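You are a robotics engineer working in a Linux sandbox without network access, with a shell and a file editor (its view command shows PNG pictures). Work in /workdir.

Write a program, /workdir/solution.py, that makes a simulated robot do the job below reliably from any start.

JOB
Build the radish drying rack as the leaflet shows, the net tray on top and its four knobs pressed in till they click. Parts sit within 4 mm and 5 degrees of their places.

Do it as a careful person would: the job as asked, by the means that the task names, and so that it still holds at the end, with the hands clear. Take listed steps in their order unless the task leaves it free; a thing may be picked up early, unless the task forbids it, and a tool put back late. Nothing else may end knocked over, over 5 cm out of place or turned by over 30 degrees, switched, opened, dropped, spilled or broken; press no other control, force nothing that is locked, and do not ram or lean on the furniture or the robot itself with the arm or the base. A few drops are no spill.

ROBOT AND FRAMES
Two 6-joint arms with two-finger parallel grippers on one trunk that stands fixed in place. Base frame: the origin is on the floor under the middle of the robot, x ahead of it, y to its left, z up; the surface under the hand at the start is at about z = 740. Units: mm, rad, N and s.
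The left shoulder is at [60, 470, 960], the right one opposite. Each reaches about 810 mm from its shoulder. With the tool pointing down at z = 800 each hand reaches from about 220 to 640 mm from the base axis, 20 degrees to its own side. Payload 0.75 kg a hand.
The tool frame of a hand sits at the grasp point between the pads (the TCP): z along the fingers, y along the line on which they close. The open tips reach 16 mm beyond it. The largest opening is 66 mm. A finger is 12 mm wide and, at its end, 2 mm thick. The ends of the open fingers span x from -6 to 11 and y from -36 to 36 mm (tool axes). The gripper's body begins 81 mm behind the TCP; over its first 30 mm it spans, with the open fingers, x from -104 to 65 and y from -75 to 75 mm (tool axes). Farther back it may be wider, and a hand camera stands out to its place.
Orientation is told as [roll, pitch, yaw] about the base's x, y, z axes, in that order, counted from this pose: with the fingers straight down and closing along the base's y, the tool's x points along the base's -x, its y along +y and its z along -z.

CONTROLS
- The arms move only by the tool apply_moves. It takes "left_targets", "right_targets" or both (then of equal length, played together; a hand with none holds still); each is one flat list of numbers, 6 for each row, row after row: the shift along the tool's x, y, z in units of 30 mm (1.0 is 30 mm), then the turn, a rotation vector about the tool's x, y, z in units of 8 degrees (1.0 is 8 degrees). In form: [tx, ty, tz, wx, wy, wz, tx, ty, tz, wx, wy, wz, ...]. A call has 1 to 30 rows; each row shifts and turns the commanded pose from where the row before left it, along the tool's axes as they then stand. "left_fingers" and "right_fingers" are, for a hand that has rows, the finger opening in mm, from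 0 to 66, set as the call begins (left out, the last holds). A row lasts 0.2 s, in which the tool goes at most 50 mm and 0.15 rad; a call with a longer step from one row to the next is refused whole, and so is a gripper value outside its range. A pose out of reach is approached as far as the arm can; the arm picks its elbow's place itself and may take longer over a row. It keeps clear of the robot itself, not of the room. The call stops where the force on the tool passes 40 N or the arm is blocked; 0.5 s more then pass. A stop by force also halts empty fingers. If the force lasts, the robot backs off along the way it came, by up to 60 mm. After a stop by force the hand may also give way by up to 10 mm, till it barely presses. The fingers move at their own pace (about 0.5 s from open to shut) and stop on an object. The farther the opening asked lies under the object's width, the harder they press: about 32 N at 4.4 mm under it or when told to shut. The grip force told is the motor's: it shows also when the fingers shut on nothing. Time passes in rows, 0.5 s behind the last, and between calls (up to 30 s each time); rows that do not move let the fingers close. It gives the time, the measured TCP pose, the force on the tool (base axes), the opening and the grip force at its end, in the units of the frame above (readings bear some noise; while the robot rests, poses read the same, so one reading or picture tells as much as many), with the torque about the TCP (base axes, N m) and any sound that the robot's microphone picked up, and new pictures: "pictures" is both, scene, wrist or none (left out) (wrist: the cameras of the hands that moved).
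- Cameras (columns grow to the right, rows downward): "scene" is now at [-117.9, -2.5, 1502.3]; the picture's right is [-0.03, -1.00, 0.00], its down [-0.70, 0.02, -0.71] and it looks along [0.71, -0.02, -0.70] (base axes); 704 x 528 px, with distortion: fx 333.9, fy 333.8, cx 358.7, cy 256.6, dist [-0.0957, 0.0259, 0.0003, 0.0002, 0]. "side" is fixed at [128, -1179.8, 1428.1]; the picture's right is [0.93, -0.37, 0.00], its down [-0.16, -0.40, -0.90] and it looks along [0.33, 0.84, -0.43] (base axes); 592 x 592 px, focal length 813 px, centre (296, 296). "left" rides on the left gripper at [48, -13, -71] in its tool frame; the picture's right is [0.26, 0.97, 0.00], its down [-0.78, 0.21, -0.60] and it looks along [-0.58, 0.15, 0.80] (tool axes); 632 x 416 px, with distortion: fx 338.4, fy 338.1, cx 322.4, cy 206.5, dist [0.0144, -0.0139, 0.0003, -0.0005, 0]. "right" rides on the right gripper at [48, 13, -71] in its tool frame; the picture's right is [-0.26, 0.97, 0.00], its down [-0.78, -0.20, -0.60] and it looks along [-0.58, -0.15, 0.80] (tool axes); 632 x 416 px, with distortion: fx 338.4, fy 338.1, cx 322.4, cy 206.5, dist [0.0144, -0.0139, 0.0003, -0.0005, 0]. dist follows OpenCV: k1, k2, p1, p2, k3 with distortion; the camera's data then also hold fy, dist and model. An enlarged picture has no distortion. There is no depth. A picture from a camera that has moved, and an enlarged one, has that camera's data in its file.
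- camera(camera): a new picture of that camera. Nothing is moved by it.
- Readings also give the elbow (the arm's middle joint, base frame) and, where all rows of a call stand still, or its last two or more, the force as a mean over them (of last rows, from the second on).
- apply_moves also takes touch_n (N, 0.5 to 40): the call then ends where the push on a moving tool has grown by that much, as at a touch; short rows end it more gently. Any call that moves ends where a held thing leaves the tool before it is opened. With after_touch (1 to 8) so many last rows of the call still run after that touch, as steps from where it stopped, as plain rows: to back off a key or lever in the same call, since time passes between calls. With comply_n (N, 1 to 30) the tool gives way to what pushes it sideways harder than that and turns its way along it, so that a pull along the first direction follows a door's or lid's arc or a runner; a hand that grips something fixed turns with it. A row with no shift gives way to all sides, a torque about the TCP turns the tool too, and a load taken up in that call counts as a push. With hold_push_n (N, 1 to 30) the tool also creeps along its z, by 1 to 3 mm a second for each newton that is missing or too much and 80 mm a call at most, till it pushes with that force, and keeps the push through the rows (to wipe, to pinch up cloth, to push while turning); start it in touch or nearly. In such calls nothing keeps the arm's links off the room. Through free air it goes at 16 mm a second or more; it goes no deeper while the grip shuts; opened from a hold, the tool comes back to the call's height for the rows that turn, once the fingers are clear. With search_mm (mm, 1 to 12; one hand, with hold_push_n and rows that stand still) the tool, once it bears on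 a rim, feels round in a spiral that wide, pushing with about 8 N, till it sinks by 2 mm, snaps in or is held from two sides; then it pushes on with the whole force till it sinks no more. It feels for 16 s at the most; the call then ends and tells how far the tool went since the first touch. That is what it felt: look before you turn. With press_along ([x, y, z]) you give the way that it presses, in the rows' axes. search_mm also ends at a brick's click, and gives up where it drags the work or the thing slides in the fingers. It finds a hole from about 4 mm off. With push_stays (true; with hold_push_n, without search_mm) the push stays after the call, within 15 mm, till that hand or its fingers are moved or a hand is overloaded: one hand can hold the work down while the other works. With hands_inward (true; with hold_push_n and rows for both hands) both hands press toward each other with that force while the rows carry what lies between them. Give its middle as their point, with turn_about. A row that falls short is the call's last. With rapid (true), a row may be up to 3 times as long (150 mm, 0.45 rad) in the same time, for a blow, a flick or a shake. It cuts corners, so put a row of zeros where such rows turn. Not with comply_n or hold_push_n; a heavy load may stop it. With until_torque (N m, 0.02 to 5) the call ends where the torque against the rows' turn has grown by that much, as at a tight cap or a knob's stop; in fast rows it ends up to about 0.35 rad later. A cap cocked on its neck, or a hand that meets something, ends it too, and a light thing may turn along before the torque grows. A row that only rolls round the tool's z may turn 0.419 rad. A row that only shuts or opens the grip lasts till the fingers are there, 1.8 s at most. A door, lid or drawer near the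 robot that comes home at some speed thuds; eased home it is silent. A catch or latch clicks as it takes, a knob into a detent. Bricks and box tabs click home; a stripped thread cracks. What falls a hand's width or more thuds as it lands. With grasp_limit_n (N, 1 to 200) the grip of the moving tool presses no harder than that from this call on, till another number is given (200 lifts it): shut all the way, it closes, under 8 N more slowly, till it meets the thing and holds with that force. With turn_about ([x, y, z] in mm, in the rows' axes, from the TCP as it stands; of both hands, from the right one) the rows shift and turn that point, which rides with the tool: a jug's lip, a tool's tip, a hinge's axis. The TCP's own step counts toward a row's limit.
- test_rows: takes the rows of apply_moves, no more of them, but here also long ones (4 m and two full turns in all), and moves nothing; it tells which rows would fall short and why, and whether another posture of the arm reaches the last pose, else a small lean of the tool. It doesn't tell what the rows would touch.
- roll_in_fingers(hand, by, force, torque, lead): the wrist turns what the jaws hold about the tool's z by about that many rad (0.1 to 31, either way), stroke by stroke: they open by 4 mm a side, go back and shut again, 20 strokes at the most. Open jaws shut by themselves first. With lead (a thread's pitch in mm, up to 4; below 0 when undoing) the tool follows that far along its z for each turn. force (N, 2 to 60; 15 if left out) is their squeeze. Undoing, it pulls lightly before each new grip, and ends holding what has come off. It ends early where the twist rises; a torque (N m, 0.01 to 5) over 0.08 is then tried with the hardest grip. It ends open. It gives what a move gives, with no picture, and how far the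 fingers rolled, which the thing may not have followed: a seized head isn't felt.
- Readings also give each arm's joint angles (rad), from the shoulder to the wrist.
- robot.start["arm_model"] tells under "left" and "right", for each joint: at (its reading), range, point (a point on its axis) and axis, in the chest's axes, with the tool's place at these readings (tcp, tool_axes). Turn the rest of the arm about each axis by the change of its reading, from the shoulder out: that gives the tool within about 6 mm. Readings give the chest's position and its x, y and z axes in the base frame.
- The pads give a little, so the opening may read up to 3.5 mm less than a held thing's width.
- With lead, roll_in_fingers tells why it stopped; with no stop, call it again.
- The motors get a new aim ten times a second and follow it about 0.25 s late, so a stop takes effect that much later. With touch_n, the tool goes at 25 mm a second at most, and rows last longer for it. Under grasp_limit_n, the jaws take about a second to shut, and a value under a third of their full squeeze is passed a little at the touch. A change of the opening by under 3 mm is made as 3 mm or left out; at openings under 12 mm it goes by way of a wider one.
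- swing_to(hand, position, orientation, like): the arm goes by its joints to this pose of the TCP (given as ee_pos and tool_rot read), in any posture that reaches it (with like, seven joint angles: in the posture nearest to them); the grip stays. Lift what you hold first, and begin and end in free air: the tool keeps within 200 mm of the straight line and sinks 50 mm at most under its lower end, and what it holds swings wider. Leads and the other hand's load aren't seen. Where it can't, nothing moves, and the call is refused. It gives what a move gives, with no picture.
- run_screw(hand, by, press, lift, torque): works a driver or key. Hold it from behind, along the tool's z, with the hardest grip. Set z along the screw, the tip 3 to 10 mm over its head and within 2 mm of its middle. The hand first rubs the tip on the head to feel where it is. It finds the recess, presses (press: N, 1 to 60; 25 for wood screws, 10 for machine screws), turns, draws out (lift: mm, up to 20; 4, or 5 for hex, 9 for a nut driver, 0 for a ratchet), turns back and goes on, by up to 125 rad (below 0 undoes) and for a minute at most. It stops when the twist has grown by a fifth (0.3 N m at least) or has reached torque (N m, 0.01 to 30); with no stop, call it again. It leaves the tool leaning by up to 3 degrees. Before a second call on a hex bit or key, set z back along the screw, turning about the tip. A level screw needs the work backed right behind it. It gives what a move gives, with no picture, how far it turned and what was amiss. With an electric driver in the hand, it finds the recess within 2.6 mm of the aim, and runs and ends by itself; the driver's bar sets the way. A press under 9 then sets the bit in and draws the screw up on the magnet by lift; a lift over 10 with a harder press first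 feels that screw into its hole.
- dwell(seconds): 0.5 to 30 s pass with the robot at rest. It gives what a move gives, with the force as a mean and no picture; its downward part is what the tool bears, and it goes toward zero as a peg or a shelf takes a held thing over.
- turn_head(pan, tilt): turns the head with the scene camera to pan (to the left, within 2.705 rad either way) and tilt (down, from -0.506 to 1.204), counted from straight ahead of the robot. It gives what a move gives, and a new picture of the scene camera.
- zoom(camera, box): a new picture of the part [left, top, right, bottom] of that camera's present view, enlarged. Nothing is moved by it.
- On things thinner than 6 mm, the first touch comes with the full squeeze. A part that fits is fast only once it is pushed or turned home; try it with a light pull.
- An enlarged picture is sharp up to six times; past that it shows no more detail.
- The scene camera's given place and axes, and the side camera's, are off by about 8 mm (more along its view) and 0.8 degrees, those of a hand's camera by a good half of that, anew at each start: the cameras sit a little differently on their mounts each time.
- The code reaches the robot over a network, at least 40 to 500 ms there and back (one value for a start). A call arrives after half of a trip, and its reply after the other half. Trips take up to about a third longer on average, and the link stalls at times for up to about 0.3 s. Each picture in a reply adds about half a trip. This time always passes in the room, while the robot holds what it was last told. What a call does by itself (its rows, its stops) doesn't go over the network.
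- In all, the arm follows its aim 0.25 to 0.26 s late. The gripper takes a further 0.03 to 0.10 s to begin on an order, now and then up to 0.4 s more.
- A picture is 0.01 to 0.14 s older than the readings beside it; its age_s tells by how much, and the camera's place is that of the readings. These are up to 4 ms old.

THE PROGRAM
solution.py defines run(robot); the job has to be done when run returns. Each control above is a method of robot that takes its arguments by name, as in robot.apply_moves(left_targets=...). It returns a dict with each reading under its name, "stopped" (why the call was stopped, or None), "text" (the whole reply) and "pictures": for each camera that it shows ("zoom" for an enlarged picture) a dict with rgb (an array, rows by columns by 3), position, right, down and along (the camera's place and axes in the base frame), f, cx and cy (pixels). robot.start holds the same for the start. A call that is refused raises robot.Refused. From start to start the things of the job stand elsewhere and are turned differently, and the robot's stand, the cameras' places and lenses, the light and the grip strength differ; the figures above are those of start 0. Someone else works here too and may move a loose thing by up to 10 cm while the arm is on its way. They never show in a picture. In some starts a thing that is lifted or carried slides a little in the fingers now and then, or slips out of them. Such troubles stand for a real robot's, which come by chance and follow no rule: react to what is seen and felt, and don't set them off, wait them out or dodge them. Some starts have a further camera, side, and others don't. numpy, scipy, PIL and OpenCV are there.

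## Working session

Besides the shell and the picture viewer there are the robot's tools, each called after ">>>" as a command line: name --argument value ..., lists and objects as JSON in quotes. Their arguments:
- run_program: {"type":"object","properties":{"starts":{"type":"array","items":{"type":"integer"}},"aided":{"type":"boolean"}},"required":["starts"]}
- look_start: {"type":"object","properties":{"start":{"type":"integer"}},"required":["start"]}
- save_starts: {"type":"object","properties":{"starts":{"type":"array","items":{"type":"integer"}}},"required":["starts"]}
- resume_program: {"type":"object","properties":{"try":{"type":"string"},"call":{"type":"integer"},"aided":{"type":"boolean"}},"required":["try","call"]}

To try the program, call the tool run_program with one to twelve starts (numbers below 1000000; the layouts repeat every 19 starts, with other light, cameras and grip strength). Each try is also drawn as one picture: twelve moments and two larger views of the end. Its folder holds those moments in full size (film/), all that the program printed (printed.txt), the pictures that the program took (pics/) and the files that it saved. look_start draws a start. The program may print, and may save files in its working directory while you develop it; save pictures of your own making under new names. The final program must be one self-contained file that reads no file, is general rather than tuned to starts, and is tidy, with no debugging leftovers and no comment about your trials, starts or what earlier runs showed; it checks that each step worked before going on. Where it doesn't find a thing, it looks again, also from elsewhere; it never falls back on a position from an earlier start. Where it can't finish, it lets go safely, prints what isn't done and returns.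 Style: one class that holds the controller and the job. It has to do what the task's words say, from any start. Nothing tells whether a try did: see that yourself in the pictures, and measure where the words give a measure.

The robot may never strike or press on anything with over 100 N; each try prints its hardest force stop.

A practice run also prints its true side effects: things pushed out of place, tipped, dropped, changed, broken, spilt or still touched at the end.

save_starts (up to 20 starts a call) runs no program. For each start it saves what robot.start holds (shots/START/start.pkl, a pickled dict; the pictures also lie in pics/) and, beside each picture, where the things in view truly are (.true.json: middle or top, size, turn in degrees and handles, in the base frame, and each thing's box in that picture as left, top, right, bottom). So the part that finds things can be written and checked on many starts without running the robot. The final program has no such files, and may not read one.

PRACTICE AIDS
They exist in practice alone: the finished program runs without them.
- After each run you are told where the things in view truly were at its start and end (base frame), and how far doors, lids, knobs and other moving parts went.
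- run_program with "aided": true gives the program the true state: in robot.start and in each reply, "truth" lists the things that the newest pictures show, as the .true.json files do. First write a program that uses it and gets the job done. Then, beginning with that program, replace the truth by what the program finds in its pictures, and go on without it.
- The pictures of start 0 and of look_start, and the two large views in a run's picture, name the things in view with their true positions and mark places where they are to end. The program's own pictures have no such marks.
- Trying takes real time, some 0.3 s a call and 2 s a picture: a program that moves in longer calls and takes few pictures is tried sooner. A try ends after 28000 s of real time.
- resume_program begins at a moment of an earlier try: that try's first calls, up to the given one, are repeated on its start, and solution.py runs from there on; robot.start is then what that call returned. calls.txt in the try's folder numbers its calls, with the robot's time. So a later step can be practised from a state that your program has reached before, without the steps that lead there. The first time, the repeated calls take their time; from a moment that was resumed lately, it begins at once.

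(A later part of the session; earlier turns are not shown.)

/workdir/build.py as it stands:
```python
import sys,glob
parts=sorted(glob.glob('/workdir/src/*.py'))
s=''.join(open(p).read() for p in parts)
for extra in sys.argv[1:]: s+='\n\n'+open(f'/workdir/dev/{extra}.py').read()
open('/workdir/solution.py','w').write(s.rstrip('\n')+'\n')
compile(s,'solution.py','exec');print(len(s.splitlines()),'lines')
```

```bash
cd /workdir && sleep 20; tail -2 /tmp/a.txt | cut -c1-250; python build.py dbg w; cat dev/w.py | head -60
```

```text
The rack is built and its four knobs have clicked.
9 86s 2240 cal7 cal7 d574,97,123>520,40,90:l k@350,100:L1.8 p:L1.1 p:L0.9 p:R1.6 p:R0.9 s:L1.7(12.5>13.3) p:L1.1 p:L0.9 p:R2.2 p:R1.3 n:R2.7 k:L3.6 k:L3.0 k:R3.2 k:L3.1
2291 lines
_fit=fit;LAST={}
def fit(views,things,free,wanted=None,search=True):
    g,l=_fit(views,things,free,wanted,search);LAST.update(views=views,groups=g,left=l);return g,l
def _n(s): return f'[{len(s.robot.log)-1} {s.robot.t:.0f}s]'
def _pic(s,tag):
    for k,v in enumerate(LAST.get('views',[])):
        cv2.imwrite(f'fit_{len(s.robot.log)-1:04d}_{tag.replace(" ","_")}{k or ""}.jpg',draw(v,LAST['groups'],1.5 if v.size[0]<800 else 1)[...,::-1],[1,80])
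def _r(v): return ' '.join(f'{x:.1f}' for x in v)
class X(RackBuilder):
    def advance(s):
        try: return super().advance()
        except Exception as e:
            tb=traceback.extract_tb(e.__traceback__)
            say(_n(s),'!!!',e,'<','<'.join(f.name for f in tb[::-1][:7]));s.errs=getattr(s,'errs',[])+[f'{len(s.robot.log)-1}:{e}'];raise
    def read(s,r):
        super().read(r)
        if r.get('heard') and hasattr(s.robot,'log'): say(_n(s),'HEARD',r['heard'])
    def survey(s):
        try: super().survey()
        finally:
            say(_n(s),'survey',str({k:s.missing(k) for k in COUNTS if s.missing(k)}),'; '.join(f'{t.kind} {place_of(t)[0]:.0f},{place_of(t)[1]:.0f},{place_of(t)[2]-740:.0f}' for t in s.things if t.parent is None),'built',len(family(s.things,of_kind(s.things,TRAYS[0])[0])) if s.things else 0)
    def calibrate_arm(s,arm,tray):
        super().calibrate_arm(arm,tray)
        res=[deg(untwist(inverse(modelled_pose(arm,q,arm.errors))@T)) for q,T,_ in arm.sightings]
        say(_n(s),'calibrated',arm.name,len(res),'res',_r(np.abs(res).max(0)) if res else '','err',_r(np.degrees(arm.errors[:6])),'|',_r(deg(arm.errors[6:12])))
    def check_hold(s,arm,view):
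        t=arm.held;h=t.T
        try: return super().check_hold(arm,view)
        finally:
            if not getattr(s,'_in',0): say(_n(s),'  hold',arm.name[0],_r(deg(untwist(t.T@inverse(h)))),f'a={agreement(LAST["groups"])[0]:.2f}/{agreement(LAST["groups"])[1]}');_pic(s,'hold')
            s._h=f' hold {_r(deg(untwist(t.T@inverse(h))))} a={agreement(LAST["groups"])[0]:.2f}/{agreement(LAST["groups"])[1]}'
    def look(s,arm,target,play=1.0):
        H=arm.hand.T;W=world(target) if target else None;s._h=''
        s._in=1
        try: return super().look(arm,target,play)
        finally:
            s._in=0
            g=LAST['groups'];rel=''
            if target:
                d=carry(inverse(arm.hand.T),place_of(target))-carry(inverse(H),W[:3,3])
                rel=f'{target.kind} rel {_r(arm.hand.T[:3,:3]@d)} moved {_r(place_of(target)-W[:3,3])} a={agreement(g,[target])[0]:.2f}/{agreement(g,[target])[1]} all={agreement(g)[0]:.2f}/{agreement(g)[1]}'
            say(_n(s),'  look',arm.name[0],rel,s._h);_pic(s,target.kind if target else 'hold')
    def move(s,plan,seat,goal):
        if plan.cost<np.inf: say(_n(s),'MOVE',plan.thing.kind,_r(place_of(plan.thing)),'->',_r(world(frame(goal,seat))[:3,3]),plan.arm.name,f'cost {plan.cost:.1f} tilt-in-hand {angle_between(plan.hold[:3,2],-UP):.0f}')
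        super().move(plan,seat,goal)
    def set_base(s,b):
        say(_n(s),'BASE',_r(place_of(b)),f'{np.degrees(bearing(b.T[:,0])):.0f}')
        try: super().set_base(b)
        finally: say(_n(s),'  site',_r(s.site[:3,3]),f'{np.degrees(bearing(s.site[:,0])):.0f}','got',_r(place_of(b)),f'{np.degrees(bearing(world(b)[:,0])):.0f}')
    def put_back(s,arm):
        say(_n(s),'PUT BACK',arm.held.kind);super().put_back(arm)
    def lift(s,arm,point,by):
        n=len(s.robot.log);p=carry(arm.hand.T,point);super().lift(arm,point,by)
        say(_n(s),f'    lift n={len(s.robot.log)-n}',_r(carry(arm.hand.T,point)-p),'F',_r(arm.force))
    def set_fingers(s,arm,o):
        super().set_fingers(arm,o)
        if not o: say(_n(s),'  grip',f'{arm.width:.1f}')
    def settle(s,arm,point,goal,*a):
        n=len(s.robot.log);r=super().settle(arm,point,goal,*a)
        say(_n(s),f'    settle z={goal[2]-740:.1f} n={len(s.robot.log)-n} off',_r(carry(arm.hand.T,point)-goal),'F',_r(arm.force));return r
```

>>> run_program --starts '[135,141,142,143,144,145,146,147,148,149,150,151]' --aided true

```text
start 135: the program ran to its end; ended at 1325 s after 753 calls; force stops 0; side effects: none; picture: runs/077_start135/film.png
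truly, at the start (base frame, mm): drip tray middle [487.0, -50.0, 756.0], turned -85.0 degrees; slatted tray middle [485.0, 441.0, 756.0], turned -134.0 degrees; net tray middle [515.0, -419.0, 756.0], turned 132.0 degrees; bamboo post middle [550.0, 143.0, 785.0], turned -81.0 degrees; bamboo post middle [463.0, -217.0, 785.0], turned -91.0 degrees; bamboo post middle [597.0, 151.0, 785.0], turned -81.0 degrees; bamboo post middle [511.0, -218.0, 785.0], turned -91.0 degrees; bamboo post middle [645.0, 158.0, 785.0], turned -81.0 degrees; bamboo post middle [559.0, -218.0, 785.0], turned -91.0 degrees; bamboo post middle [692.0, 166.0, 785.0], turned -81.0 degrees; bamboo post middle [607.0, -219.0, 785.0], turned -91.0 degrees; corner knob middle [392.0, 162.0, 752.0], turned 158.0 degrees; corner knob middle [316.0, -134.0, 752.0], turned 140.0 degrees; corner knob middle [407.0, 244.0, 752.0], turned -27.0 degrees; corner knob middle [336.0, 101.0, 752.0], turned 123.0 degrees; peg board middle [487.0, -218.0, 748.0], turned -91.0 degrees
truly, at the end (base frame, mm): drip tray middle [487.0, -50.0, 756.0], turned -85.0 degrees; slatted tray middle [486.0, -50.0, 846.0], turned -85.0 degrees; net tray middle [486.0, -50.0, 936.0], turned -86.0 degrees; bamboo post middle [546.0, 65.0, 801.0], turned -101.0 degrees; bamboo post middle [563.0, -154.0, 801.0], turned -85.0 degrees; bamboo post middle [410.0, 54.0, 801.0], turned -114.0 degrees; bamboo post middle [427.0, -165.0, 801.0], turned -62.0 degrees; bamboo post middle [545.0, 65.0, 891.0], turned -101.0 degrees; bamboo post middle [563.0, -154.0, 891.0], turned -100.0 degrees; bamboo post middle [410.0, 54.0, 891.0], turned -158.0 degrees; bamboo post middle [427.0, -165.0, 891.0], turned -131.0 degrees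; corner knob middle [427.0, -165.0, 957.0], turned 120.0 degrees; corner knob middle [563.0, -154.0, 957.0], turned -85.0 degrees; corner knob middle [545.0, 65.0, 957.0], turned 95.0 degrees; corner knob middle [410.0, 55.0, 957.0], turned 128.0 degrees
The rack is built and its four knobs have clicked.
754 calls 1324s cpu 119

start 141: the program ran to its end; ended at 1371 s after 732 calls; force stops 0; side effects: none; picture: runs/077_start141/film.png
truly, at the start (base frame, mm): drip tray middle [495.0, 69.0, 756.0], turned 143.0 degrees; slatted tray middle [621.0, 443.0, 756.0], turned -12.0 degrees; net tray middle [436.0, -367.0, 756.0], turned 29.0 degrees; bamboo post middle [447.0, 281.0, 785.0], turned -91.0 degrees; bamboo post middle [459.0, -111.0, 785.0], turned -89.0 degrees; bamboo post middle [495.0, 280.0, 785.0], turned -91.0 degrees; bamboo post middle [507.0, -110.0, 785.0], turned -89.0 degrees; bamboo post middle [543.0, 279.0, 785.0], turned -91.0 degrees; bamboo post middle [555.0, -109.0, 785.0], turned -89.0 degrees; bamboo post middle [591.0, 278.0, 785.0], turned -91.0 degrees; bamboo post middle [603.0, -109.0, 785.0], turned -89.0 degrees; corner knob middle [299.0, 354.0, 752.0], turned -80.0 degrees; corner knob middle [346.0, -203.0, 752.0], turned -167.0 degrees; corner knob middle [306.0, 175.0, 752.0], turned 73.0 degrees; corner knob middle [459.0, -186.0, 752.0], turned -1.0 degrees; peg board middle [471.0, 281.0, 748.0], turned -91.0 degrees
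truly, at the end (base frame, mm): drip tray middle [465.0, 74.0, 756.0], turned 91.0 degrees; slatted tray middle [465.0, 74.0, 846.0], turned -89.0 degrees; net tray middle [465.0, 74.0, 936.0], turned 91.0 degrees; bamboo post middle [531.0, 185.0, 801.0], turned -119.0 degrees; bamboo post middle [534.0, -35.0, 801.0], turned -88.0 degrees; bamboo post middle [395.0, 183.0, 801.0], turned -104.0 degrees; bamboo post middle [398.0, -37.0, 801.0], turned -84.0 degrees; bamboo post middle [531.0, 185.0, 891.0], turned -105.0 degrees; bamboo post middle [535.0, -35.0, 891.0], turned -89.0 degrees; bamboo post middle [395.0, 183.0, 891.0], turned -105.0 degrees; bamboo post middle [399.0, -37.0, 891.0], turned -74.0 degrees; corner knob middle [531.0, 185.0, 957.0], turned 91.0 degrees; corner knob middle [535.0, -35.0, 957.0], turned -89.0 degrees; corner knob middle [395.0, 183.0, 957.0], turned 123.0 degrees; corner knob middle [399.0, -37.0, 957.0], turned -74.0 degrees
The rack is built and its four knobs have clicked.
733 calls 1369s cpu 234 | 50:the drip tray is not where it was

start 142: the program ran to its end; ended at 1519 s after 859 calls; force stops 0; side effects: none; picture: runs/077_start142/film.png
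truly, at the start (base frame, mm): drip tray middle [577.0, 93.0, 756.0], turned -57.0 degrees; slatted tray middle [632.0, 495.0, 756.0], turned -110.0 degrees; net tray middle [467.0, -363.0, 756.0], turned -23.0 degrees; bamboo post middle [476.0, 291.0, 785.0], turned -93.0 degrees; bamboo post middle [419.0, -148.0, 785.0], turned -90.0 degrees; bamboo post middle [524.0, 288.0, 785.0], turned -93.0 degrees; bamboo post middle [467.0, -148.0, 785.0], turned -90.0 degrees; bamboo post middle [572.0, 285.0, 785.0], turned -93.0 degrees; bamboo post middle [515.0, -148.0, 785.0], turned -90.0 degrees; bamboo post middle [620.0, 283.0, 785.0], turned -93.0 degrees; bamboo post middle [563.0, -148.0, 785.0], turned -90.0 degrees; corner knob middle [343.0, 202.0, 752.0], turned -173.0 degrees; corner knob middle [322.0, -28.0, 752.0], turned -67.0 degrees; corner knob middle [440.0, 473.0, 752.0], turned -164.0 degrees; corner knob middle [400.0, -26.0, 752.0], turned -110.0 degrees; peg board middle [443.0, -148.0, 748.0], turned -90.0 degrees
truly, at the end (base frame, mm): drip tray middle [452.0, 39.0, 756.0], turned -89.0 degrees; slatted tray middle [452.0, 39.0, 846.0], turned -89.0 degrees; net tray middle [452.0, 40.0, 936.0], turned 91.0 degrees; bamboo post middle [518.0, 150.0, 801.0], turned -105.0 degrees; bamboo post middle [522.0, -69.0, 801.0], turned -89.0 degrees; bamboo post middle [382.0, 148.0, 801.0], turned -119.0 degrees; bamboo post middle [386.0, -72.0, 801.0], turned -70.0 degrees; bamboo post middle [518.0, 151.0, 891.0], turned -104.0 degrees; bamboo post middle [522.0, -69.0, 891.0], turned -90.0 degrees; bamboo post middle [382.0, 148.0, 891.0], turned -119.0 degrees; bamboo post middle [386.0, -72.0, 891.0], turned -110.0 degrees;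 corner knob middle [522.0, -69.0, 957.0], turned 155.0 degrees; corner knob middle [386.0, -72.0, 957.0], turned 117.0 degrees; corner knob middle [518.0, 151.0, 957.0], turned 85.0 degrees; corner knob middle [382.0, 148.0, 957.0], turned 94.0 degrees
The rack is built and its four knobs have clicked.
860 calls 1518s cpu 423 | 375:the slatted tray slipped out of the left hand

start 143: the program ran to its end; ended at 1742 s after 839 calls; force stops 0; side effects: none; picture: runs/077_start143/film.png
truly, at the start (base frame, mm): drip tray middle [459.0, -74.0, 756.0], turned 88.0 degrees; slatted tray middle [449.0, 397.0, 756.0], turned -11.0 degrees; net tray middle [482.0, -506.0, 756.0], turned -113.0 degrees; bamboo post middle [499.0, 179.0, 785.0], turned -85.0 degrees; bamboo post middle [398.0, -270.0, 785.0], turned -84.0 degrees; bamboo post middle [547.0, 183.0, 785.0], turned -85.0 degrees; bamboo post middle [446.0, -265.0, 785.0], turned -84.0 degrees; bamboo post middle [595.0, 187.0, 785.0], turned -85.0 degrees; bamboo post middle [493.0, -259.0, 785.0], turned -84.0 degrees; bamboo post middle [643.0, 191.0, 785.0], turned -85.0 degrees; bamboo post middle [541.0, -254.0, 785.0], turned -84.0 degrees; corner knob middle [341.0, -54.0, 752.0], turned -74.0 degrees; corner knob middle [300.0, 69.0, 752.0], turned 6.0 degrees; corner knob middle [386.0, 101.0, 752.0], turned -109.0 degrees; corner knob middle [298.0, -107.0, 752.0], turned -98.0 degrees; peg board middle [422.0, -267.0, 748.0], turned -84.0 degrees
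truly, at the end (base frame, mm): drip tray middle [471.0, -36.0, 756.0], turned 106.0 degrees; slatted tray middle [471.0, -36.0, 846.0], turned 106.0 degrees; net tray middle [471.0, -37.0, 936.0], turned -74.0 degrees; bamboo post middle [506.0, 89.0, 801.0], turned -88.0 degrees; bamboo post middle [566.0, -123.0, 801.0], turned -88.0 degrees; bamboo post middle [375.0, 51.0, 801.0], turned -119.0 degrees; bamboo post middle [435.0, -160.0, 801.0], turned -44.0 degrees; bamboo post middle [506.0, 88.0, 891.0], turned -106.0 degrees; bamboo post middle [566.0, -123.0, 891.0], turned -74.0 degrees; bamboo post middle [375.0, 51.0, 891.0], turned -124.0 degrees; bamboo post middle [436.0, -161.0, 891.0], turned -59.0 degrees; corner knob middle [566.0, -124.0, 957.0], turned -55.0 degrees; corner knob middle [506.0, 88.0, 957.0], turned 57.0 degrees; corner knob middle [375.0, 51.0, 957.0], turned 162.0 degrees; corner knob middle [435.0, -161.0, 957.0], turned -74.0 degrees
The rack is built and its four knobs have clicked.
840 calls 1739s cpu 448 | 106:the drip tray is not where it was

start 144: the program ran to its end; ended at 3136 s after 1732 calls; force stops 0; side effects: rack knob2 on the floor; picture: runs/077_start144/film.png
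truly, at the start (base frame, mm): drip tray middle [513.0, -101.0, 756.0], turned -80.0 degrees; slatted tray middle [587.0, 263.0, 756.0], turned -165.0 degrees; net tray middle [438.0, -534.0, 756.0], turned 87.0 degrees; bamboo post middle [356.0, 72.0, 785.0], turned -90.0 degrees; bamboo post middle [386.0, -317.0, 785.0], turned -90.0 degrees; bamboo post middle [404.0, 71.0, 785.0], turned -90.0 degrees; bamboo post middle [434.0, -317.0, 785.0], turned -90.0 degrees; bamboo post middle [452.0, 71.0, 785.0], turned -90.0 degrees; bamboo post middle [482.0, -317.0, 785.0], turned -90.0 degrees; bamboo post middle [500.0, 71.0, 785.0], turned -90.0 degrees; bamboo post middle [530.0, -317.0, 785.0], turned -90.0 degrees; corner knob middle [353.0, -14.0, 752.0], turned 24.0 degrees; corner knob middle [306.0, -111.0, 752.0], turned -44.0 degrees; corner knob middle [369.0, 276.0, 752.0], turned -77.0 degrees; corner knob middle [341.0, -248.0, 752.0], turned 97.0 degrees; peg board middle [410.0, -317.0, 748.0], turned -90.0 degrees
truly, at the end (base frame, mm): drip tray middle [440.0, -105.0, 756.0], turned -90.0 degrees; slatted tray middle [439.0, -105.0, 846.0], turned 90.0 degrees; net tray middle [439.0, -105.0, 936.0], turned -90.0 degrees; bamboo post middle [507.0, -215.0, 891.0], turned -164.0 degrees; bamboo post middle [508.0, 5.0, 801.0], turned 119.0 degrees; bamboo post middle [371.0, -215.0, 891.0], turned -165.0 degrees; bamboo post middle [372.0, 5.0, 801.0], turned -121.0 degrees; bamboo post middle [507.0, -215.0, 801.0], turned -9.0 degrees; bamboo post middle [508.0, 5.0, 891.0], turned -44.0 degrees; bamboo post middle [371.0, -215.0, 801.0], turned -148.0 degrees; bamboo post middle [372.0, 5.0, 891.0], turned -60.0 degrees; corner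 knob middle [508.0, 5.0, 957.0], turned 107.0 degrees; corner knob middle [371.0, -215.0, 957.0], turned 164.0 degrees; corner knob middle [-64.0, 543.0, 12.0], turned -166.0 degrees; corner knob middle [372.0, 5.0, 957.0], turned 179.0 degrees
Not done: knobs (a knob is not to be found).
1733 calls 3136s cpu 380 | 522:the knob slipped out of the left hand | 700:a knob is not to be found | 720:a knob is not to be found | 1587:a knob is not to be found | 1605:a knob is not to be found | 1623:a knob is not to be found | 1641:a knob is not to be found | 1659:a knob is not to be found | 1677:a knob is not to be found | 1695:a knob is not to be found | 1713:a knob is not to be found | 1731:a knob is not to be found

start 145: the program ran to its end; ended at 1233 s after 733 calls; force stops 0; side effects: none; picture: runs/077_start145/film.png
truly, at the start (base frame, mm): drip tray middle [554.0, 58.0, 756.0], turned 20.0 degrees; slatted tray middle [488.0, 468.0, 756.0], turned -138.0 degrees; net tray middle [510.0, -428.0, 756.0], turned 83.0 degrees; bamboo post middle [448.0, 216.0, 785.0], turned -91.0 degrees; bamboo post middle [488.0, -159.0, 785.0], turned -105.0 degrees; bamboo post middle [496.0, 215.0, 785.0], turned -91.0 degrees; bamboo post middle [534.0, -172.0, 785.0], turned -105.0 degrees; bamboo post middle [544.0, 215.0, 785.0], turned -91.0 degrees; bamboo post middle [581.0, -184.0, 785.0], turned -105.0 degrees; bamboo post middle [592.0, 214.0, 785.0], turned -91.0 degrees; bamboo post middle [627.0, -197.0, 785.0], turned -105.0 degrees; corner knob middle [651.0, 250.0, 752.0], turned -25.0 degrees; corner knob middle [347.0, -258.0, 752.0], turned -161.0 degrees; corner knob middle [310.0, -2.0, 752.0], turned -83.0 degrees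; corner knob middle [359.0, -20.0, 752.0], turned -113.0 degrees; peg board middle [472.0, 216.0, 748.0], turned -91.0 degrees
truly, at the end (base frame, mm): drip tray middle [487.0, 12.0, 756.0], turned 74.0 degrees; slatted tray middle [487.0, 12.0, 846.0], turned 74.0 degrees; net tray middle [487.0, 11.0, 936.0], turned 74.0 degrees; bamboo post middle [582.0, 99.0, 801.0], turned -87.0 degrees; bamboo post middle [522.0, -113.0, 801.0], turned -106.0 degrees; bamboo post middle [452.0, 136.0, 801.0], turned -16.0 degrees; bamboo post middle [391.0, -75.0, 801.0], turned -90.0 degrees; bamboo post middle [582.0, 99.0, 891.0], turned -92.0 degrees; bamboo post middle [522.0, -113.0, 891.0], turned -105.0 degrees; bamboo post middle [451.0, 136.0, 891.0], turned -107.0 degrees; bamboo post middle [391.0, -76.0, 891.0], turned -77.0 degrees; corner knob middle [391.0, -76.0, 957.0], turned 165.0 degrees; corner knob middle [522.0, -113.0, 957.0], turned -106.0 degrees; corner knob middle [451.0, 135.0, 957.0], turned 73.0 degrees; corner knob middle [582.0, 99.0, 957.0], turned 136.0 degrees
The rack is built and its four knobs have clicked.
734 calls 1232s cpu 170

start 146: the program ran to its end; ended at 1667 s after 920 calls; force stops 0; side effects: none; picture: runs/077_start146/film.png
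truly, at the start (base frame, mm): drip tray middle [587.0, 186.0, 756.0], turned 71.0 degrees; slatted tray middle [509.0, 619.0, 756.0], turned 51.0 degrees; net tray middle [499.0, -183.0, 756.0], turned 110.0 degrees; bamboo post middle [407.0, 413.0, 785.0], turned -88.0 degrees; bamboo post middle [427.0, -1.0, 785.0], turned -90.0 degrees; bamboo post middle [455.0, 414.0, 785.0], turned -88.0 degrees; bamboo post middle [475.0, -1.0, 785.0], turned -90.0 degrees; bamboo post middle [503.0, 416.0, 785.0], turned -88.0 degrees; bamboo post middle [523.0, 0.0, 785.0], turned -90.0 degrees; bamboo post middle [551.0, 417.0, 785.0], turned -88.0 degrees; bamboo post middle [571.0, 0.0, 785.0], turned -90.0 degrees; corner knob middle [350.0, 77.0, 752.0], turned -30.0 degrees; corner knob middle [329.0, -95.0, 752.0], turned -7.0 degrees; corner knob middle [406.0, 137.0, 752.0], turned 145.0 degrees; corner knob middle [327.0, 282.0, 752.0], turned 155.0 degrees; peg board middle [451.0, -1.0, 748.0], turned -90.0 degrees
truly, at the end (base frame, mm): drip tray middle [438.0, 184.0, 756.0], turned 90.0 degrees; slatted tray middle [438.0, 184.0, 846.0], turned -90.0 degrees; net tray middle [438.0, 184.0, 936.0], turned 90.0 degrees; bamboo post middle [507.0, 293.0, 801.0], turned -160.0 degrees; bamboo post middle [506.0, 73.0, 801.0], turned -89.0 degrees; bamboo post middle [370.0, 294.0, 801.0], turned -107.0 degrees; bamboo post middle [370.0, 74.0, 801.0], turned -75.0 degrees; bamboo post middle [506.0, 293.0, 891.0], turned -108.0 degrees; bamboo post middle [506.0, 74.0, 891.0], turned -75.0 degrees; bamboo post middle [370.0, 294.0, 891.0], turned -104.0 degrees; bamboo post middle [370.0, 74.0, 891.0], turned -77.0 degrees; corner knob middle [369.0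, 74.0, 957.0], turned -74.0 degrees; corner knob middle [370.0, 294.0, 957.0], turned -137.0 degrees; corner knob middle [505.0, 74.0, 957.0], turned -100.0 degrees; corner knob middle [506.0, 294.0, 957.0], turned 75.0 degrees; peg board middle [432.0, 413.0, 748.0], turned -88.0 degrees
The rack is built and its four knobs have clicked.
921 calls 1666s cpu 225

start 147: the program ran to its end; ended at 3642 s after 1859 calls; force stops 0; side effects: rack knob0 on the floor; picture: runs/077_start147/film.png
truly, at the start (base frame, mm): drip tray middle [597.0, 70.0, 756.0], turned -161.0 degrees; slatted tray middle [511.0, 414.0, 756.0], turned 4.0 degrees; net tray middle [483.0, -295.0, 756.0], turned 32.0 degrees; bamboo post middle [420.0, 271.0, 785.0], turned -91.0 degrees; bamboo post middle [436.0, -117.0, 785.0], turned -90.0 degrees; bamboo post middle [468.0, 270.0, 785.0], turned -91.0 degrees; bamboo post middle [484.0, -117.0, 785.0], turned -90.0 degrees; bamboo post middle [516.0, 269.0, 785.0], turned -91.0 degrees; bamboo post middle [532.0, -117.0, 785.0], turned -90.0 degrees; bamboo post middle [564.0, 269.0, 785.0], turned -91.0 degrees; bamboo post middle [580.0, -117.0, 785.0], turned -90.0 degrees; corner knob middle [341.0, 27.0, 752.0], turned -84.0 degrees; corner knob middle [389.0, -37.0, 752.0], turned -20.0 degrees; corner knob middle [671.0, 263.0, 752.0], turned -179.0 degrees; corner knob middle [312.0, -51.0, 752.0], turned 130.0 degrees; peg board middle [460.0, -117.0, 748.0], turned -90.0 degrees
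truly, at the end (base frame, mm): drip tray middle [443.0, 71.0, 756.0], turned -90.0 degrees; slatted tray middle [443.0, 71.0, 846.0], turned -89.0 degrees; net tray middle [443.0, 71.0, 936.0], turned 90.0 degrees; bamboo post middle [512.0, -39.0, 891.0], turned -44.0 degrees; bamboo post middle [512.0, -38.0, 801.0], turned -40.0 degrees; bamboo post middle [376.0, -40.0, 891.0], turned -104.0 degrees; bamboo post middle [376.0, -39.0, 801.0], turned -120.0 degrees; bamboo post middle [510.0, 182.0, 801.0], turned 166.0 degrees; bamboo post middle [510.0, 181.0, 891.0], turned 166.0 degrees; bamboo post middle [374.0, 181.0, 801.0], turned -76.0 degrees; bamboo post middle [374.0, 180.0, 891.0], turned -81.0 degrees; corner knob middle [32.0, 379.0, 12.0], turned 173.0 degrees; corner knob middle [374.0, 180.0, 957.0], turned -145.0 degrees; corner knob middle [510.0, 181.0, 957.0], turned 101.0 degrees; corner knob middle [512.0, -39.0, 957.0], turned -121.0 degrees
Not done: knobs (a knob is not to be found).
1860 calls 3642s cpu 486 | 562:the net tray is not where it was | 580:the net tray slipped out of the right hand | 690:the knob slipped out of the left hand | 815:a knob is not to be found | 835:a knob is not to be found | 1714:a knob is not to be found | 1732:a knob is not to be found | 1750:a knob is not to be found | 1768:a knob is not to be found | 1786:a knob is not to be found | 1804:a knob is not to be found | 1822:a knob is not to be found | 1840:a knob is not to be found | 1858:a knob is not to be found

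start 148: the program ran to its end; ended at 1337 s after 784 calls; force stops 0; side effects: none; picture: runs/077_start148/film.png
truly, at the start (base frame, mm): drip tray middle [558.0, -129.0, 756.0], turned -179.0 degrees; slatted tray middle [537.0, 290.0, 756.0], turned 34.0 degrees; net tray middle [525.0, -495.0, 756.0], turned 141.0 degrees; bamboo post middle [489.0, 88.0, 785.0], turned -85.0 degrees; bamboo post middle [404.0, -269.0, 785.0], turned -94.0 degrees; bamboo post middle [537.0, 93.0, 785.0], turned -85.0 degrees; bamboo post middle [452.0, -273.0, 785.0], turned -94.0 degrees; bamboo post middle [584.0, 97.0, 785.0], turned -85.0 degrees; bamboo post middle [500.0, -276.0, 785.0], turned -94.0 degrees; bamboo post middle [632.0, 101.0, 785.0], turned -85.0 degrees; bamboo post middle [548.0, -279.0, 785.0], turned -94.0 degrees; corner knob middle [363.0, -80.0, 752.0], turned -37.0 degrees; corner knob middle [397.0, -133.0, 752.0], turned -94.0 degrees; corner knob middle [331.0, 20.0, 752.0], turned -68.0 degrees; corner knob middle [307.0, -41.0, 752.0], turned 90.0 degrees; peg board middle [513.0, 90.0, 748.0], turned -85.0 degrees
truly, at the end (base frame, mm): drip tray middle [445.0, -82.0, 756.0], turned -168.0 degrees; slatted tray middle [446.0, -82.0, 846.0], turned 12.0 degrees; net tray middle [446.0, -82.0, 936.0], turned -168.0 degrees; bamboo post middle [539.0, 7.0, 801.0], turned -120.0 degrees; bamboo post middle [567.0, -126.0, 801.0], turned -78.0 degrees; bamboo post middle [324.0, -38.0, 801.0], turned -131.0 degrees; bamboo post middle [352.0, -171.0, 801.0], turned -62.0 degrees; bamboo post middle [539.0, 7.0, 891.0], turned -109.0 degrees; bamboo post middle [567.0, -126.0, 891.0], turned -83.0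 degrees; bamboo post middle [324.0, -38.0, 891.0], turned -130.0 degrees; bamboo post middle [352.0, -171.0, 891.0], turned -65.0 degrees; corner knob middle [324.0, -38.0, 957.0], turned -173.0 degrees; corner knob middle [567.0, -126.0, 957.0], turned -62.0 degrees; corner knob middle [352.0, -171.0, 957.0], turned 151.0 degrees; corner knob middle [539.0, 7.0, 957.0], turned 121.0 degrees
The rack is built and its four knobs have clicked.
785 calls 1337s cpu 276 | 141:the drip tray is not where it was

start 149: the program ran to its end; ended at 1616 s after 801 calls; force stops 0; side effects: none; picture: runs/077_start149/film.png
truly, at the start (base frame, mm): drip tray middle [519.0, 190.0, 756.0], turned 175.0 degrees; slatted tray middle [560.0, 572.0, 756.0], turned -165.0 degrees; net tray middle [450.0, -271.0, 756.0], turned 133.0 degrees; bamboo post middle [386.0, 327.0, 785.0], turned -90.0 degrees; bamboo post middle [399.0, -78.0, 785.0], turned -92.0 degrees; bamboo post middle [434.0, 327.0, 785.0], turned -90.0 degrees; bamboo post middle [447.0, -80.0, 785.0], turned -92.0 degrees; bamboo post middle [482.0, 327.0, 785.0], turned -90.0 degrees; bamboo post middle [495.0, -81.0, 785.0], turned -92.0 degrees; bamboo post middle [530.0, 327.0, 785.0], turned -90.0 degrees; bamboo post middle [542.0, -83.0, 785.0], turned -92.0 degrees; corner knob middle [257.0, 218.0, 752.0], turned 42.0 degrees; corner knob middle [532.0, 22.0, 752.0], turned -24.0 degrees; corner knob middle [625.0, 344.0, 752.0], turned -64.0 degrees; corner knob middle [302.0, 103.0, 752.0], turned -167.0 degrees; peg board middle [423.0, -79.0, 748.0], turned -92.0 degrees
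truly, at the end (base frame, mm): drip tray middle [452.0, 101.0, 756.0], turned 90.0 degrees; slatted tray middle [452.0, 101.0, 846.0], turned 90.0 degrees; net tray middle [452.0, 101.0, 936.0], turned 90.0 degrees; bamboo post middle [521.0, 211.0, 801.0], turned -105.0 degrees; bamboo post middle [520.0, -9.0, 801.0], turned -77.0 degrees; bamboo post middle [385.0, 211.0, 801.0], turned -105.0 degrees; bamboo post middle [384.0, -9.0, 801.0], turned -53.0 degrees; bamboo post middle [520.0, 211.0, 891.0], turned -106.0 degrees; bamboo post middle [520.0, -9.0, 891.0], turned -74.0 degrees; bamboo post middle [384.0, 211.0, 891.0], turned -105.0 degrees; bamboo post middle [384.0, -9.0, 891.0], turned -75.0 degrees; corner knob middle [520.0, 211.0, 957.0], turned 90.0 degrees; corner knob middle [384.0, 211.0, 957.0], turned 71.0 degrees; corner knob middle [519.0, -9.0, 957.0], turned 120.0 degrees; corner knob middle [383.0, -9.0, 957.0], turned -65.0 degrees; peg board middle [403.0, 329.0, 748.0], turned -90.0 degrees
The rack is built and its four knobs have clicked.
802 calls 1615s cpu 225 | 280:the slatted tray is not where it was

start 150: the program ran to its end; ended at 1255 s after 690 calls; force stops 0; side effects: none; picture: runs/077_start150/film.png
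truly, at the start (base frame, mm): drip tray middle [535.0, -41.0, 756.0], turned 81.0 degrees; slatted tray middle [505.0, 354.0, 756.0], turned 129.0 degrees; net tray middle [525.0, -495.0, 756.0], turned -41.0 degrees; bamboo post middle [468.0, 132.0, 785.0], turned -89.0 degrees; bamboo post middle [494.0, -230.0, 785.0], turned -89.0 degrees; bamboo post middle [516.0, 133.0, 785.0], turned -89.0 degrees; bamboo post middle [542.0, -230.0, 785.0], turned -89.0 degrees; bamboo post middle [564.0, 133.0, 785.0], turned -89.0 degrees; bamboo post middle [590.0, -229.0, 785.0], turned -89.0 degrees; bamboo post middle [612.0, 134.0, 785.0], turned -89.0 degrees; bamboo post middle [638.0, -228.0, 785.0], turned -89.0 degrees; corner knob middle [309.0, 127.0, 752.0], turned -77.0 degrees; corner knob middle [338.0, 31.0, 752.0], turned -176.0 degrees; corner knob middle [317.0, -47.0, 752.0], turned 23.0 degrees; corner knob middle [347.0, -322.0, 752.0], turned 90.0 degrees; peg board middle [492.0, 132.0, 748.0], turned -89.0 degrees
truly, at the end (base frame, mm): drip tray middle [468.0, -46.0, 756.0], turned 86.0 degrees; slatted tray middle [468.0, -46.0, 846.0], turned 87.0 degrees; net tray middle [468.0, -46.0, 936.0], turned 86.0 degrees; bamboo post middle [543.0, 60.0, 801.0], turned -89.0 degrees; bamboo post middle [529.0, -160.0, 801.0], turned -92.0 degrees; bamboo post middle [407.0, 68.0, 801.0], turned -109.0 degrees; bamboo post middle [394.0, -151.0, 801.0], turned -94.0 degrees; bamboo post middle [543.0, 60.0, 891.0], turned -78.0 degrees; bamboo post middle [529.0, -160.0, 891.0], turned -108.0 degrees; bamboo post middle [407.0, 68.0, 891.0], turned -94.0 degrees; bamboo post middle [393.0, -152.0, 891.0], turned -78.0 degrees; corner knob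 middle [407.0, 68.0, 957.0], turned 58.0 degrees; corner knob middle [543.0, 60.0, 957.0], turned 53.0 degrees; corner knob middle [393.0, -151.0, 957.0], turned -64.0 degrees; corner knob middle [529.0, -160.0, 957.0], turned -94.0 degrees
The rack is built and its four knobs have clicked.
691 calls 1253s cpu 161

start 151: the program ran to its end; ended at 1691 s after 805 calls; force stops 0; side effects: none; picture: runs/077_start151/film.png
truly, at the start (base frame, mm): drip tray middle [468.0, -32.0, 756.0], turned -165.0 degrees; slatted tray middle [704.0, 329.0, 756.0], turned -167.0 degrees; net tray middle [503.0, -453.0, 756.0], turned -31.0 degrees; bamboo post middle [436.0, 177.0, 785.0], turned -90.0 degrees; bamboo post middle [485.0, -222.0, 785.0], turned -88.0 degrees; bamboo post middle [484.0, 177.0, 785.0], turned -90.0 degrees; bamboo post middle [533.0, -221.0, 785.0], turned -88.0 degrees; bamboo post middle [532.0, 177.0, 785.0], turned -90.0 degrees; bamboo post middle [581.0, -219.0, 785.0], turned -88.0 degrees; bamboo post middle [580.0, 177.0, 785.0], turned -90.0 degrees; bamboo post middle [629.0, -218.0, 785.0], turned -88.0 degrees; corner knob middle [577.0, 125.0, 752.0], turned -27.0 degrees; corner knob middle [379.0, 118.0, 752.0], turned 71.0 degrees; corner knob middle [671.0, 103.0, 752.0], turned 109.0 degrees; corner knob middle [391.0, -176.0, 752.0], turned -93.0 degrees; peg board middle [460.0, 177.0, 748.0], turned -90.0 degrees
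truly, at the end (base frame, mm): drip tray middle [476.0, -18.0, 756.0], turned -92.0 degrees; slatted tray middle [476.0, -18.0, 846.0], turned 88.0 degrees; net tray middle [476.0, -17.0, 936.0], turned 88.0 degrees; bamboo post middle [412.0, 94.0, 801.0], turned -107.0 degrees; bamboo post middle [540.0, -131.0, 801.0], turned -92.0 degrees; bamboo post middle [548.0, 90.0, 891.0], turned -86.0 degrees; bamboo post middle [403.0, -125.0, 801.0], turned -74.0 degrees; bamboo post middle [412.0, 95.0, 891.0], turned -100.0 degrees; bamboo post middle [540.0, -130.0, 891.0], turned -92.0 degrees; bamboo post middle [548.0, 89.0, 801.0], turned -122.0 degrees; bamboo post middle [404.0, -125.0, 891.0], turned -61.0 degrees; corner knob middle [404.0, -125.0, 957.0], turned -11.0 degrees; corner knob middle [548.0, 90.0, 957.0], turned 122.0 degrees; corner knob middle [412.0, 95.0, 957.0], turned 54.0 degrees; corner knob middle [540.0, -130.0, 957.0], turned -95.0 degrees
The rack is built and its four knobs have clicked.
806 calls 1688s cpu 282 | 631:the knob is not where it was
```

```bash
cd /workdir && cat my/calls.py; grep -n -B14 -A4 "knob slipped" runs/077_start144/dbg.txt | cut -c1-200; grep -n -B14 -A4 "knob slipped" runs/077_start147/dbg.txt | cut -c1-200
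```

```text
import pickle,numpy as np,sys,glob
d,a,n0,n1=sys.argv[1:5]
log=pickle.load(open(glob.glob(f'/workdir/runs/{d}*')[0]+'/log.pkl','rb'))
for i in range(int(n0),int(n1)+1):
    nm,k,r=log[i]
    if a+'_ee_pos' not in r: continue
    T=np.reshape(k.get(a+'_targets',[]),(-1,6))
    print(i,nm[:5],len(T),'sum',np.round(T[:,:3].sum(0)*30,1),k.get(a+'_fingers'),k.get('grasp_limit_n'),'|',r['t'],r[a+'_ee_pos'],np.round(np.degrees(r[a+'_tool_rot']),1),'w',r[a+'_gripper_width'],r[a+'_gripper_force'],'F',r[a+'_ft_force'],r['stopped'],r.get('heard'))
    if r.get('truth') and len(sys.argv)>5: print('    ',[(t['name'][:6],t['centre'],t['tilt']) for t in r['truth'] if 'tray' in t['name'] or t['centre'][2]>850])
262-[497 891s]     glide n=4 from -0.2 0.6 13.8 to 0.4 -0.2 4.6 F 0.5 1.6 -0.3
263-[500 894s]     glide n=3 from 0.4 -0.2 4.6 to 0.3 0.1 0.9 F 1.1 1.2 1.3
264-[501 896s]     bear net tray went 0.5 0.3 0.0 F 2.0 1.5 10.3 t0 z937 sway 00000000 -> t0 z936 sway 00000000
265-[501 896s]   lower True 0.3 -0.8 1.4 -1.1 -1.0 0.1
266-[504 900s]   look r net tray rel 0.3 -0.9 -0.6 moved 0.4 -0.6 0.0 a=0.96/197 all=0.87/286 
267-[504 900s]   left OK 0.1 0.0 90.1 tilt 0.3
268-[509 907s] survey {} drip tray 440,-97,-0; board 410,-312,-0; board 381,78,0; knob 307,-110,12; knob 349,188,12; knob 368,278,12; knob 339,-239,12 built 11
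269-[509 907s] MOVE knob 367.5 278.0 751.6 -> 508.5 12.4 954.3 left cost 2.9 tilt-in-hand 90
270-[511 920s]   look l knob rel 0.4 -0.6 0.4 moved -0.1 -0.8 -0.0 a=0.98/89 all=0.98/89 
271-[512 922s]     square n=1 off -0.1 -0.0 -0.4
272-[516 926s]     settle z=18.4 n=2 off -0.3 0.5 -0.7 F -1.4 -0.1 0.0
273-[517 928s]   grip 22.5
274-[520 932s]     lift n=3 0.7 0.4 30.1 F 0.5 0.0 -2.9
275-[521 932s]   hold l 0.0 0.1 -1.1 -0.0 0.1 -0.1 a=0.69/130
276:[522 940s] !!! the knob slipped out of the left hand < send<drive<travel<leave<leave<move<move
277-[523 941s] HEARD thud, thud
278-[524 946s] HEARD thud
279-[541 992s] survey {'knob': 1} drip tray 440,-97,-0; board 410,-312,0; board 381,78,0; knob 307,-110,12; knob 349,188,12; knob 339,-239,12 built 11
280-[541 992s] MOVE knob 349.1 188.1 751.6 -> 508.5 12.4 954.3 left cost 3.0 tilt-in-hand 90
341-[664 1354s]   look l knob rel -0.4 -0.3 0.3 moved -0.2 -0.6 0.1 a=0.78/63 all=0.85/222 
342-[665 1356s]   grip 0.0
343-[669 1361s]     settle z=235.1 n=3 off -0.1 -0.6 -0.0 F 0.3 -0.7 1.1
344-[674 1366s] HEARD snap
345-[677 1371s]     lift n=2 -0.7 0.6 34.4 F -3.0 2.6 -1.4
346-[677 1371s]   pressed F 16.6
347-[677 1371s] MOVE knob 429.8 611.8 751.6 -> 372.1 181.0 954.4 left cost 2.7 tilt-in-hand 90
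348-[679 1378s]   look l knob rel 0.2 1.0 0.1 moved 0.0 0.7 0.0 a=0.92/86 all=0.92/86 
349-[680 1380s]     square n=1 off 0.1 0.1 0.3
350-[683 1383s]     settle z=18.4 n=1 off -0.5 -0.4 -0.6 F 0.2 0.4 0.6
351-[684 1385s]   grip 22.6
352-[687 1389s]     lift n=3 1.2 0.1 30.1 F 0.1 0.4 -2.0
353-[688 1390s]   hold l 0.1 0.8 -0.2 -0.1 -0.2 -0.6 a=0.82/120
354-[690 1399s] HEARD thud
355:[690 1399s] !!! the knob slipped out of the left hand < send<drive<travel<leave<leave<move<move
356-[691 1400s] HEARD thud, thud
357-[709 1452s] survey {'knob': 1} drip tray 442,71,0; board 443,271,-0; board 459,-118,0; knob 369,-200,12; knob 450,-528,12 built 12
358-[709 1452s] MOVE knob 369.5 -200.4 751.6 -> 372.6 180.5 954.3 right cost 3.2 tilt-in-hand 78
359-[711 1457s]   look r knob rel 0.7 1.2 0.4 moved 0.4 1.0 0.0 a=0.90/100 all=0.90/100 
```

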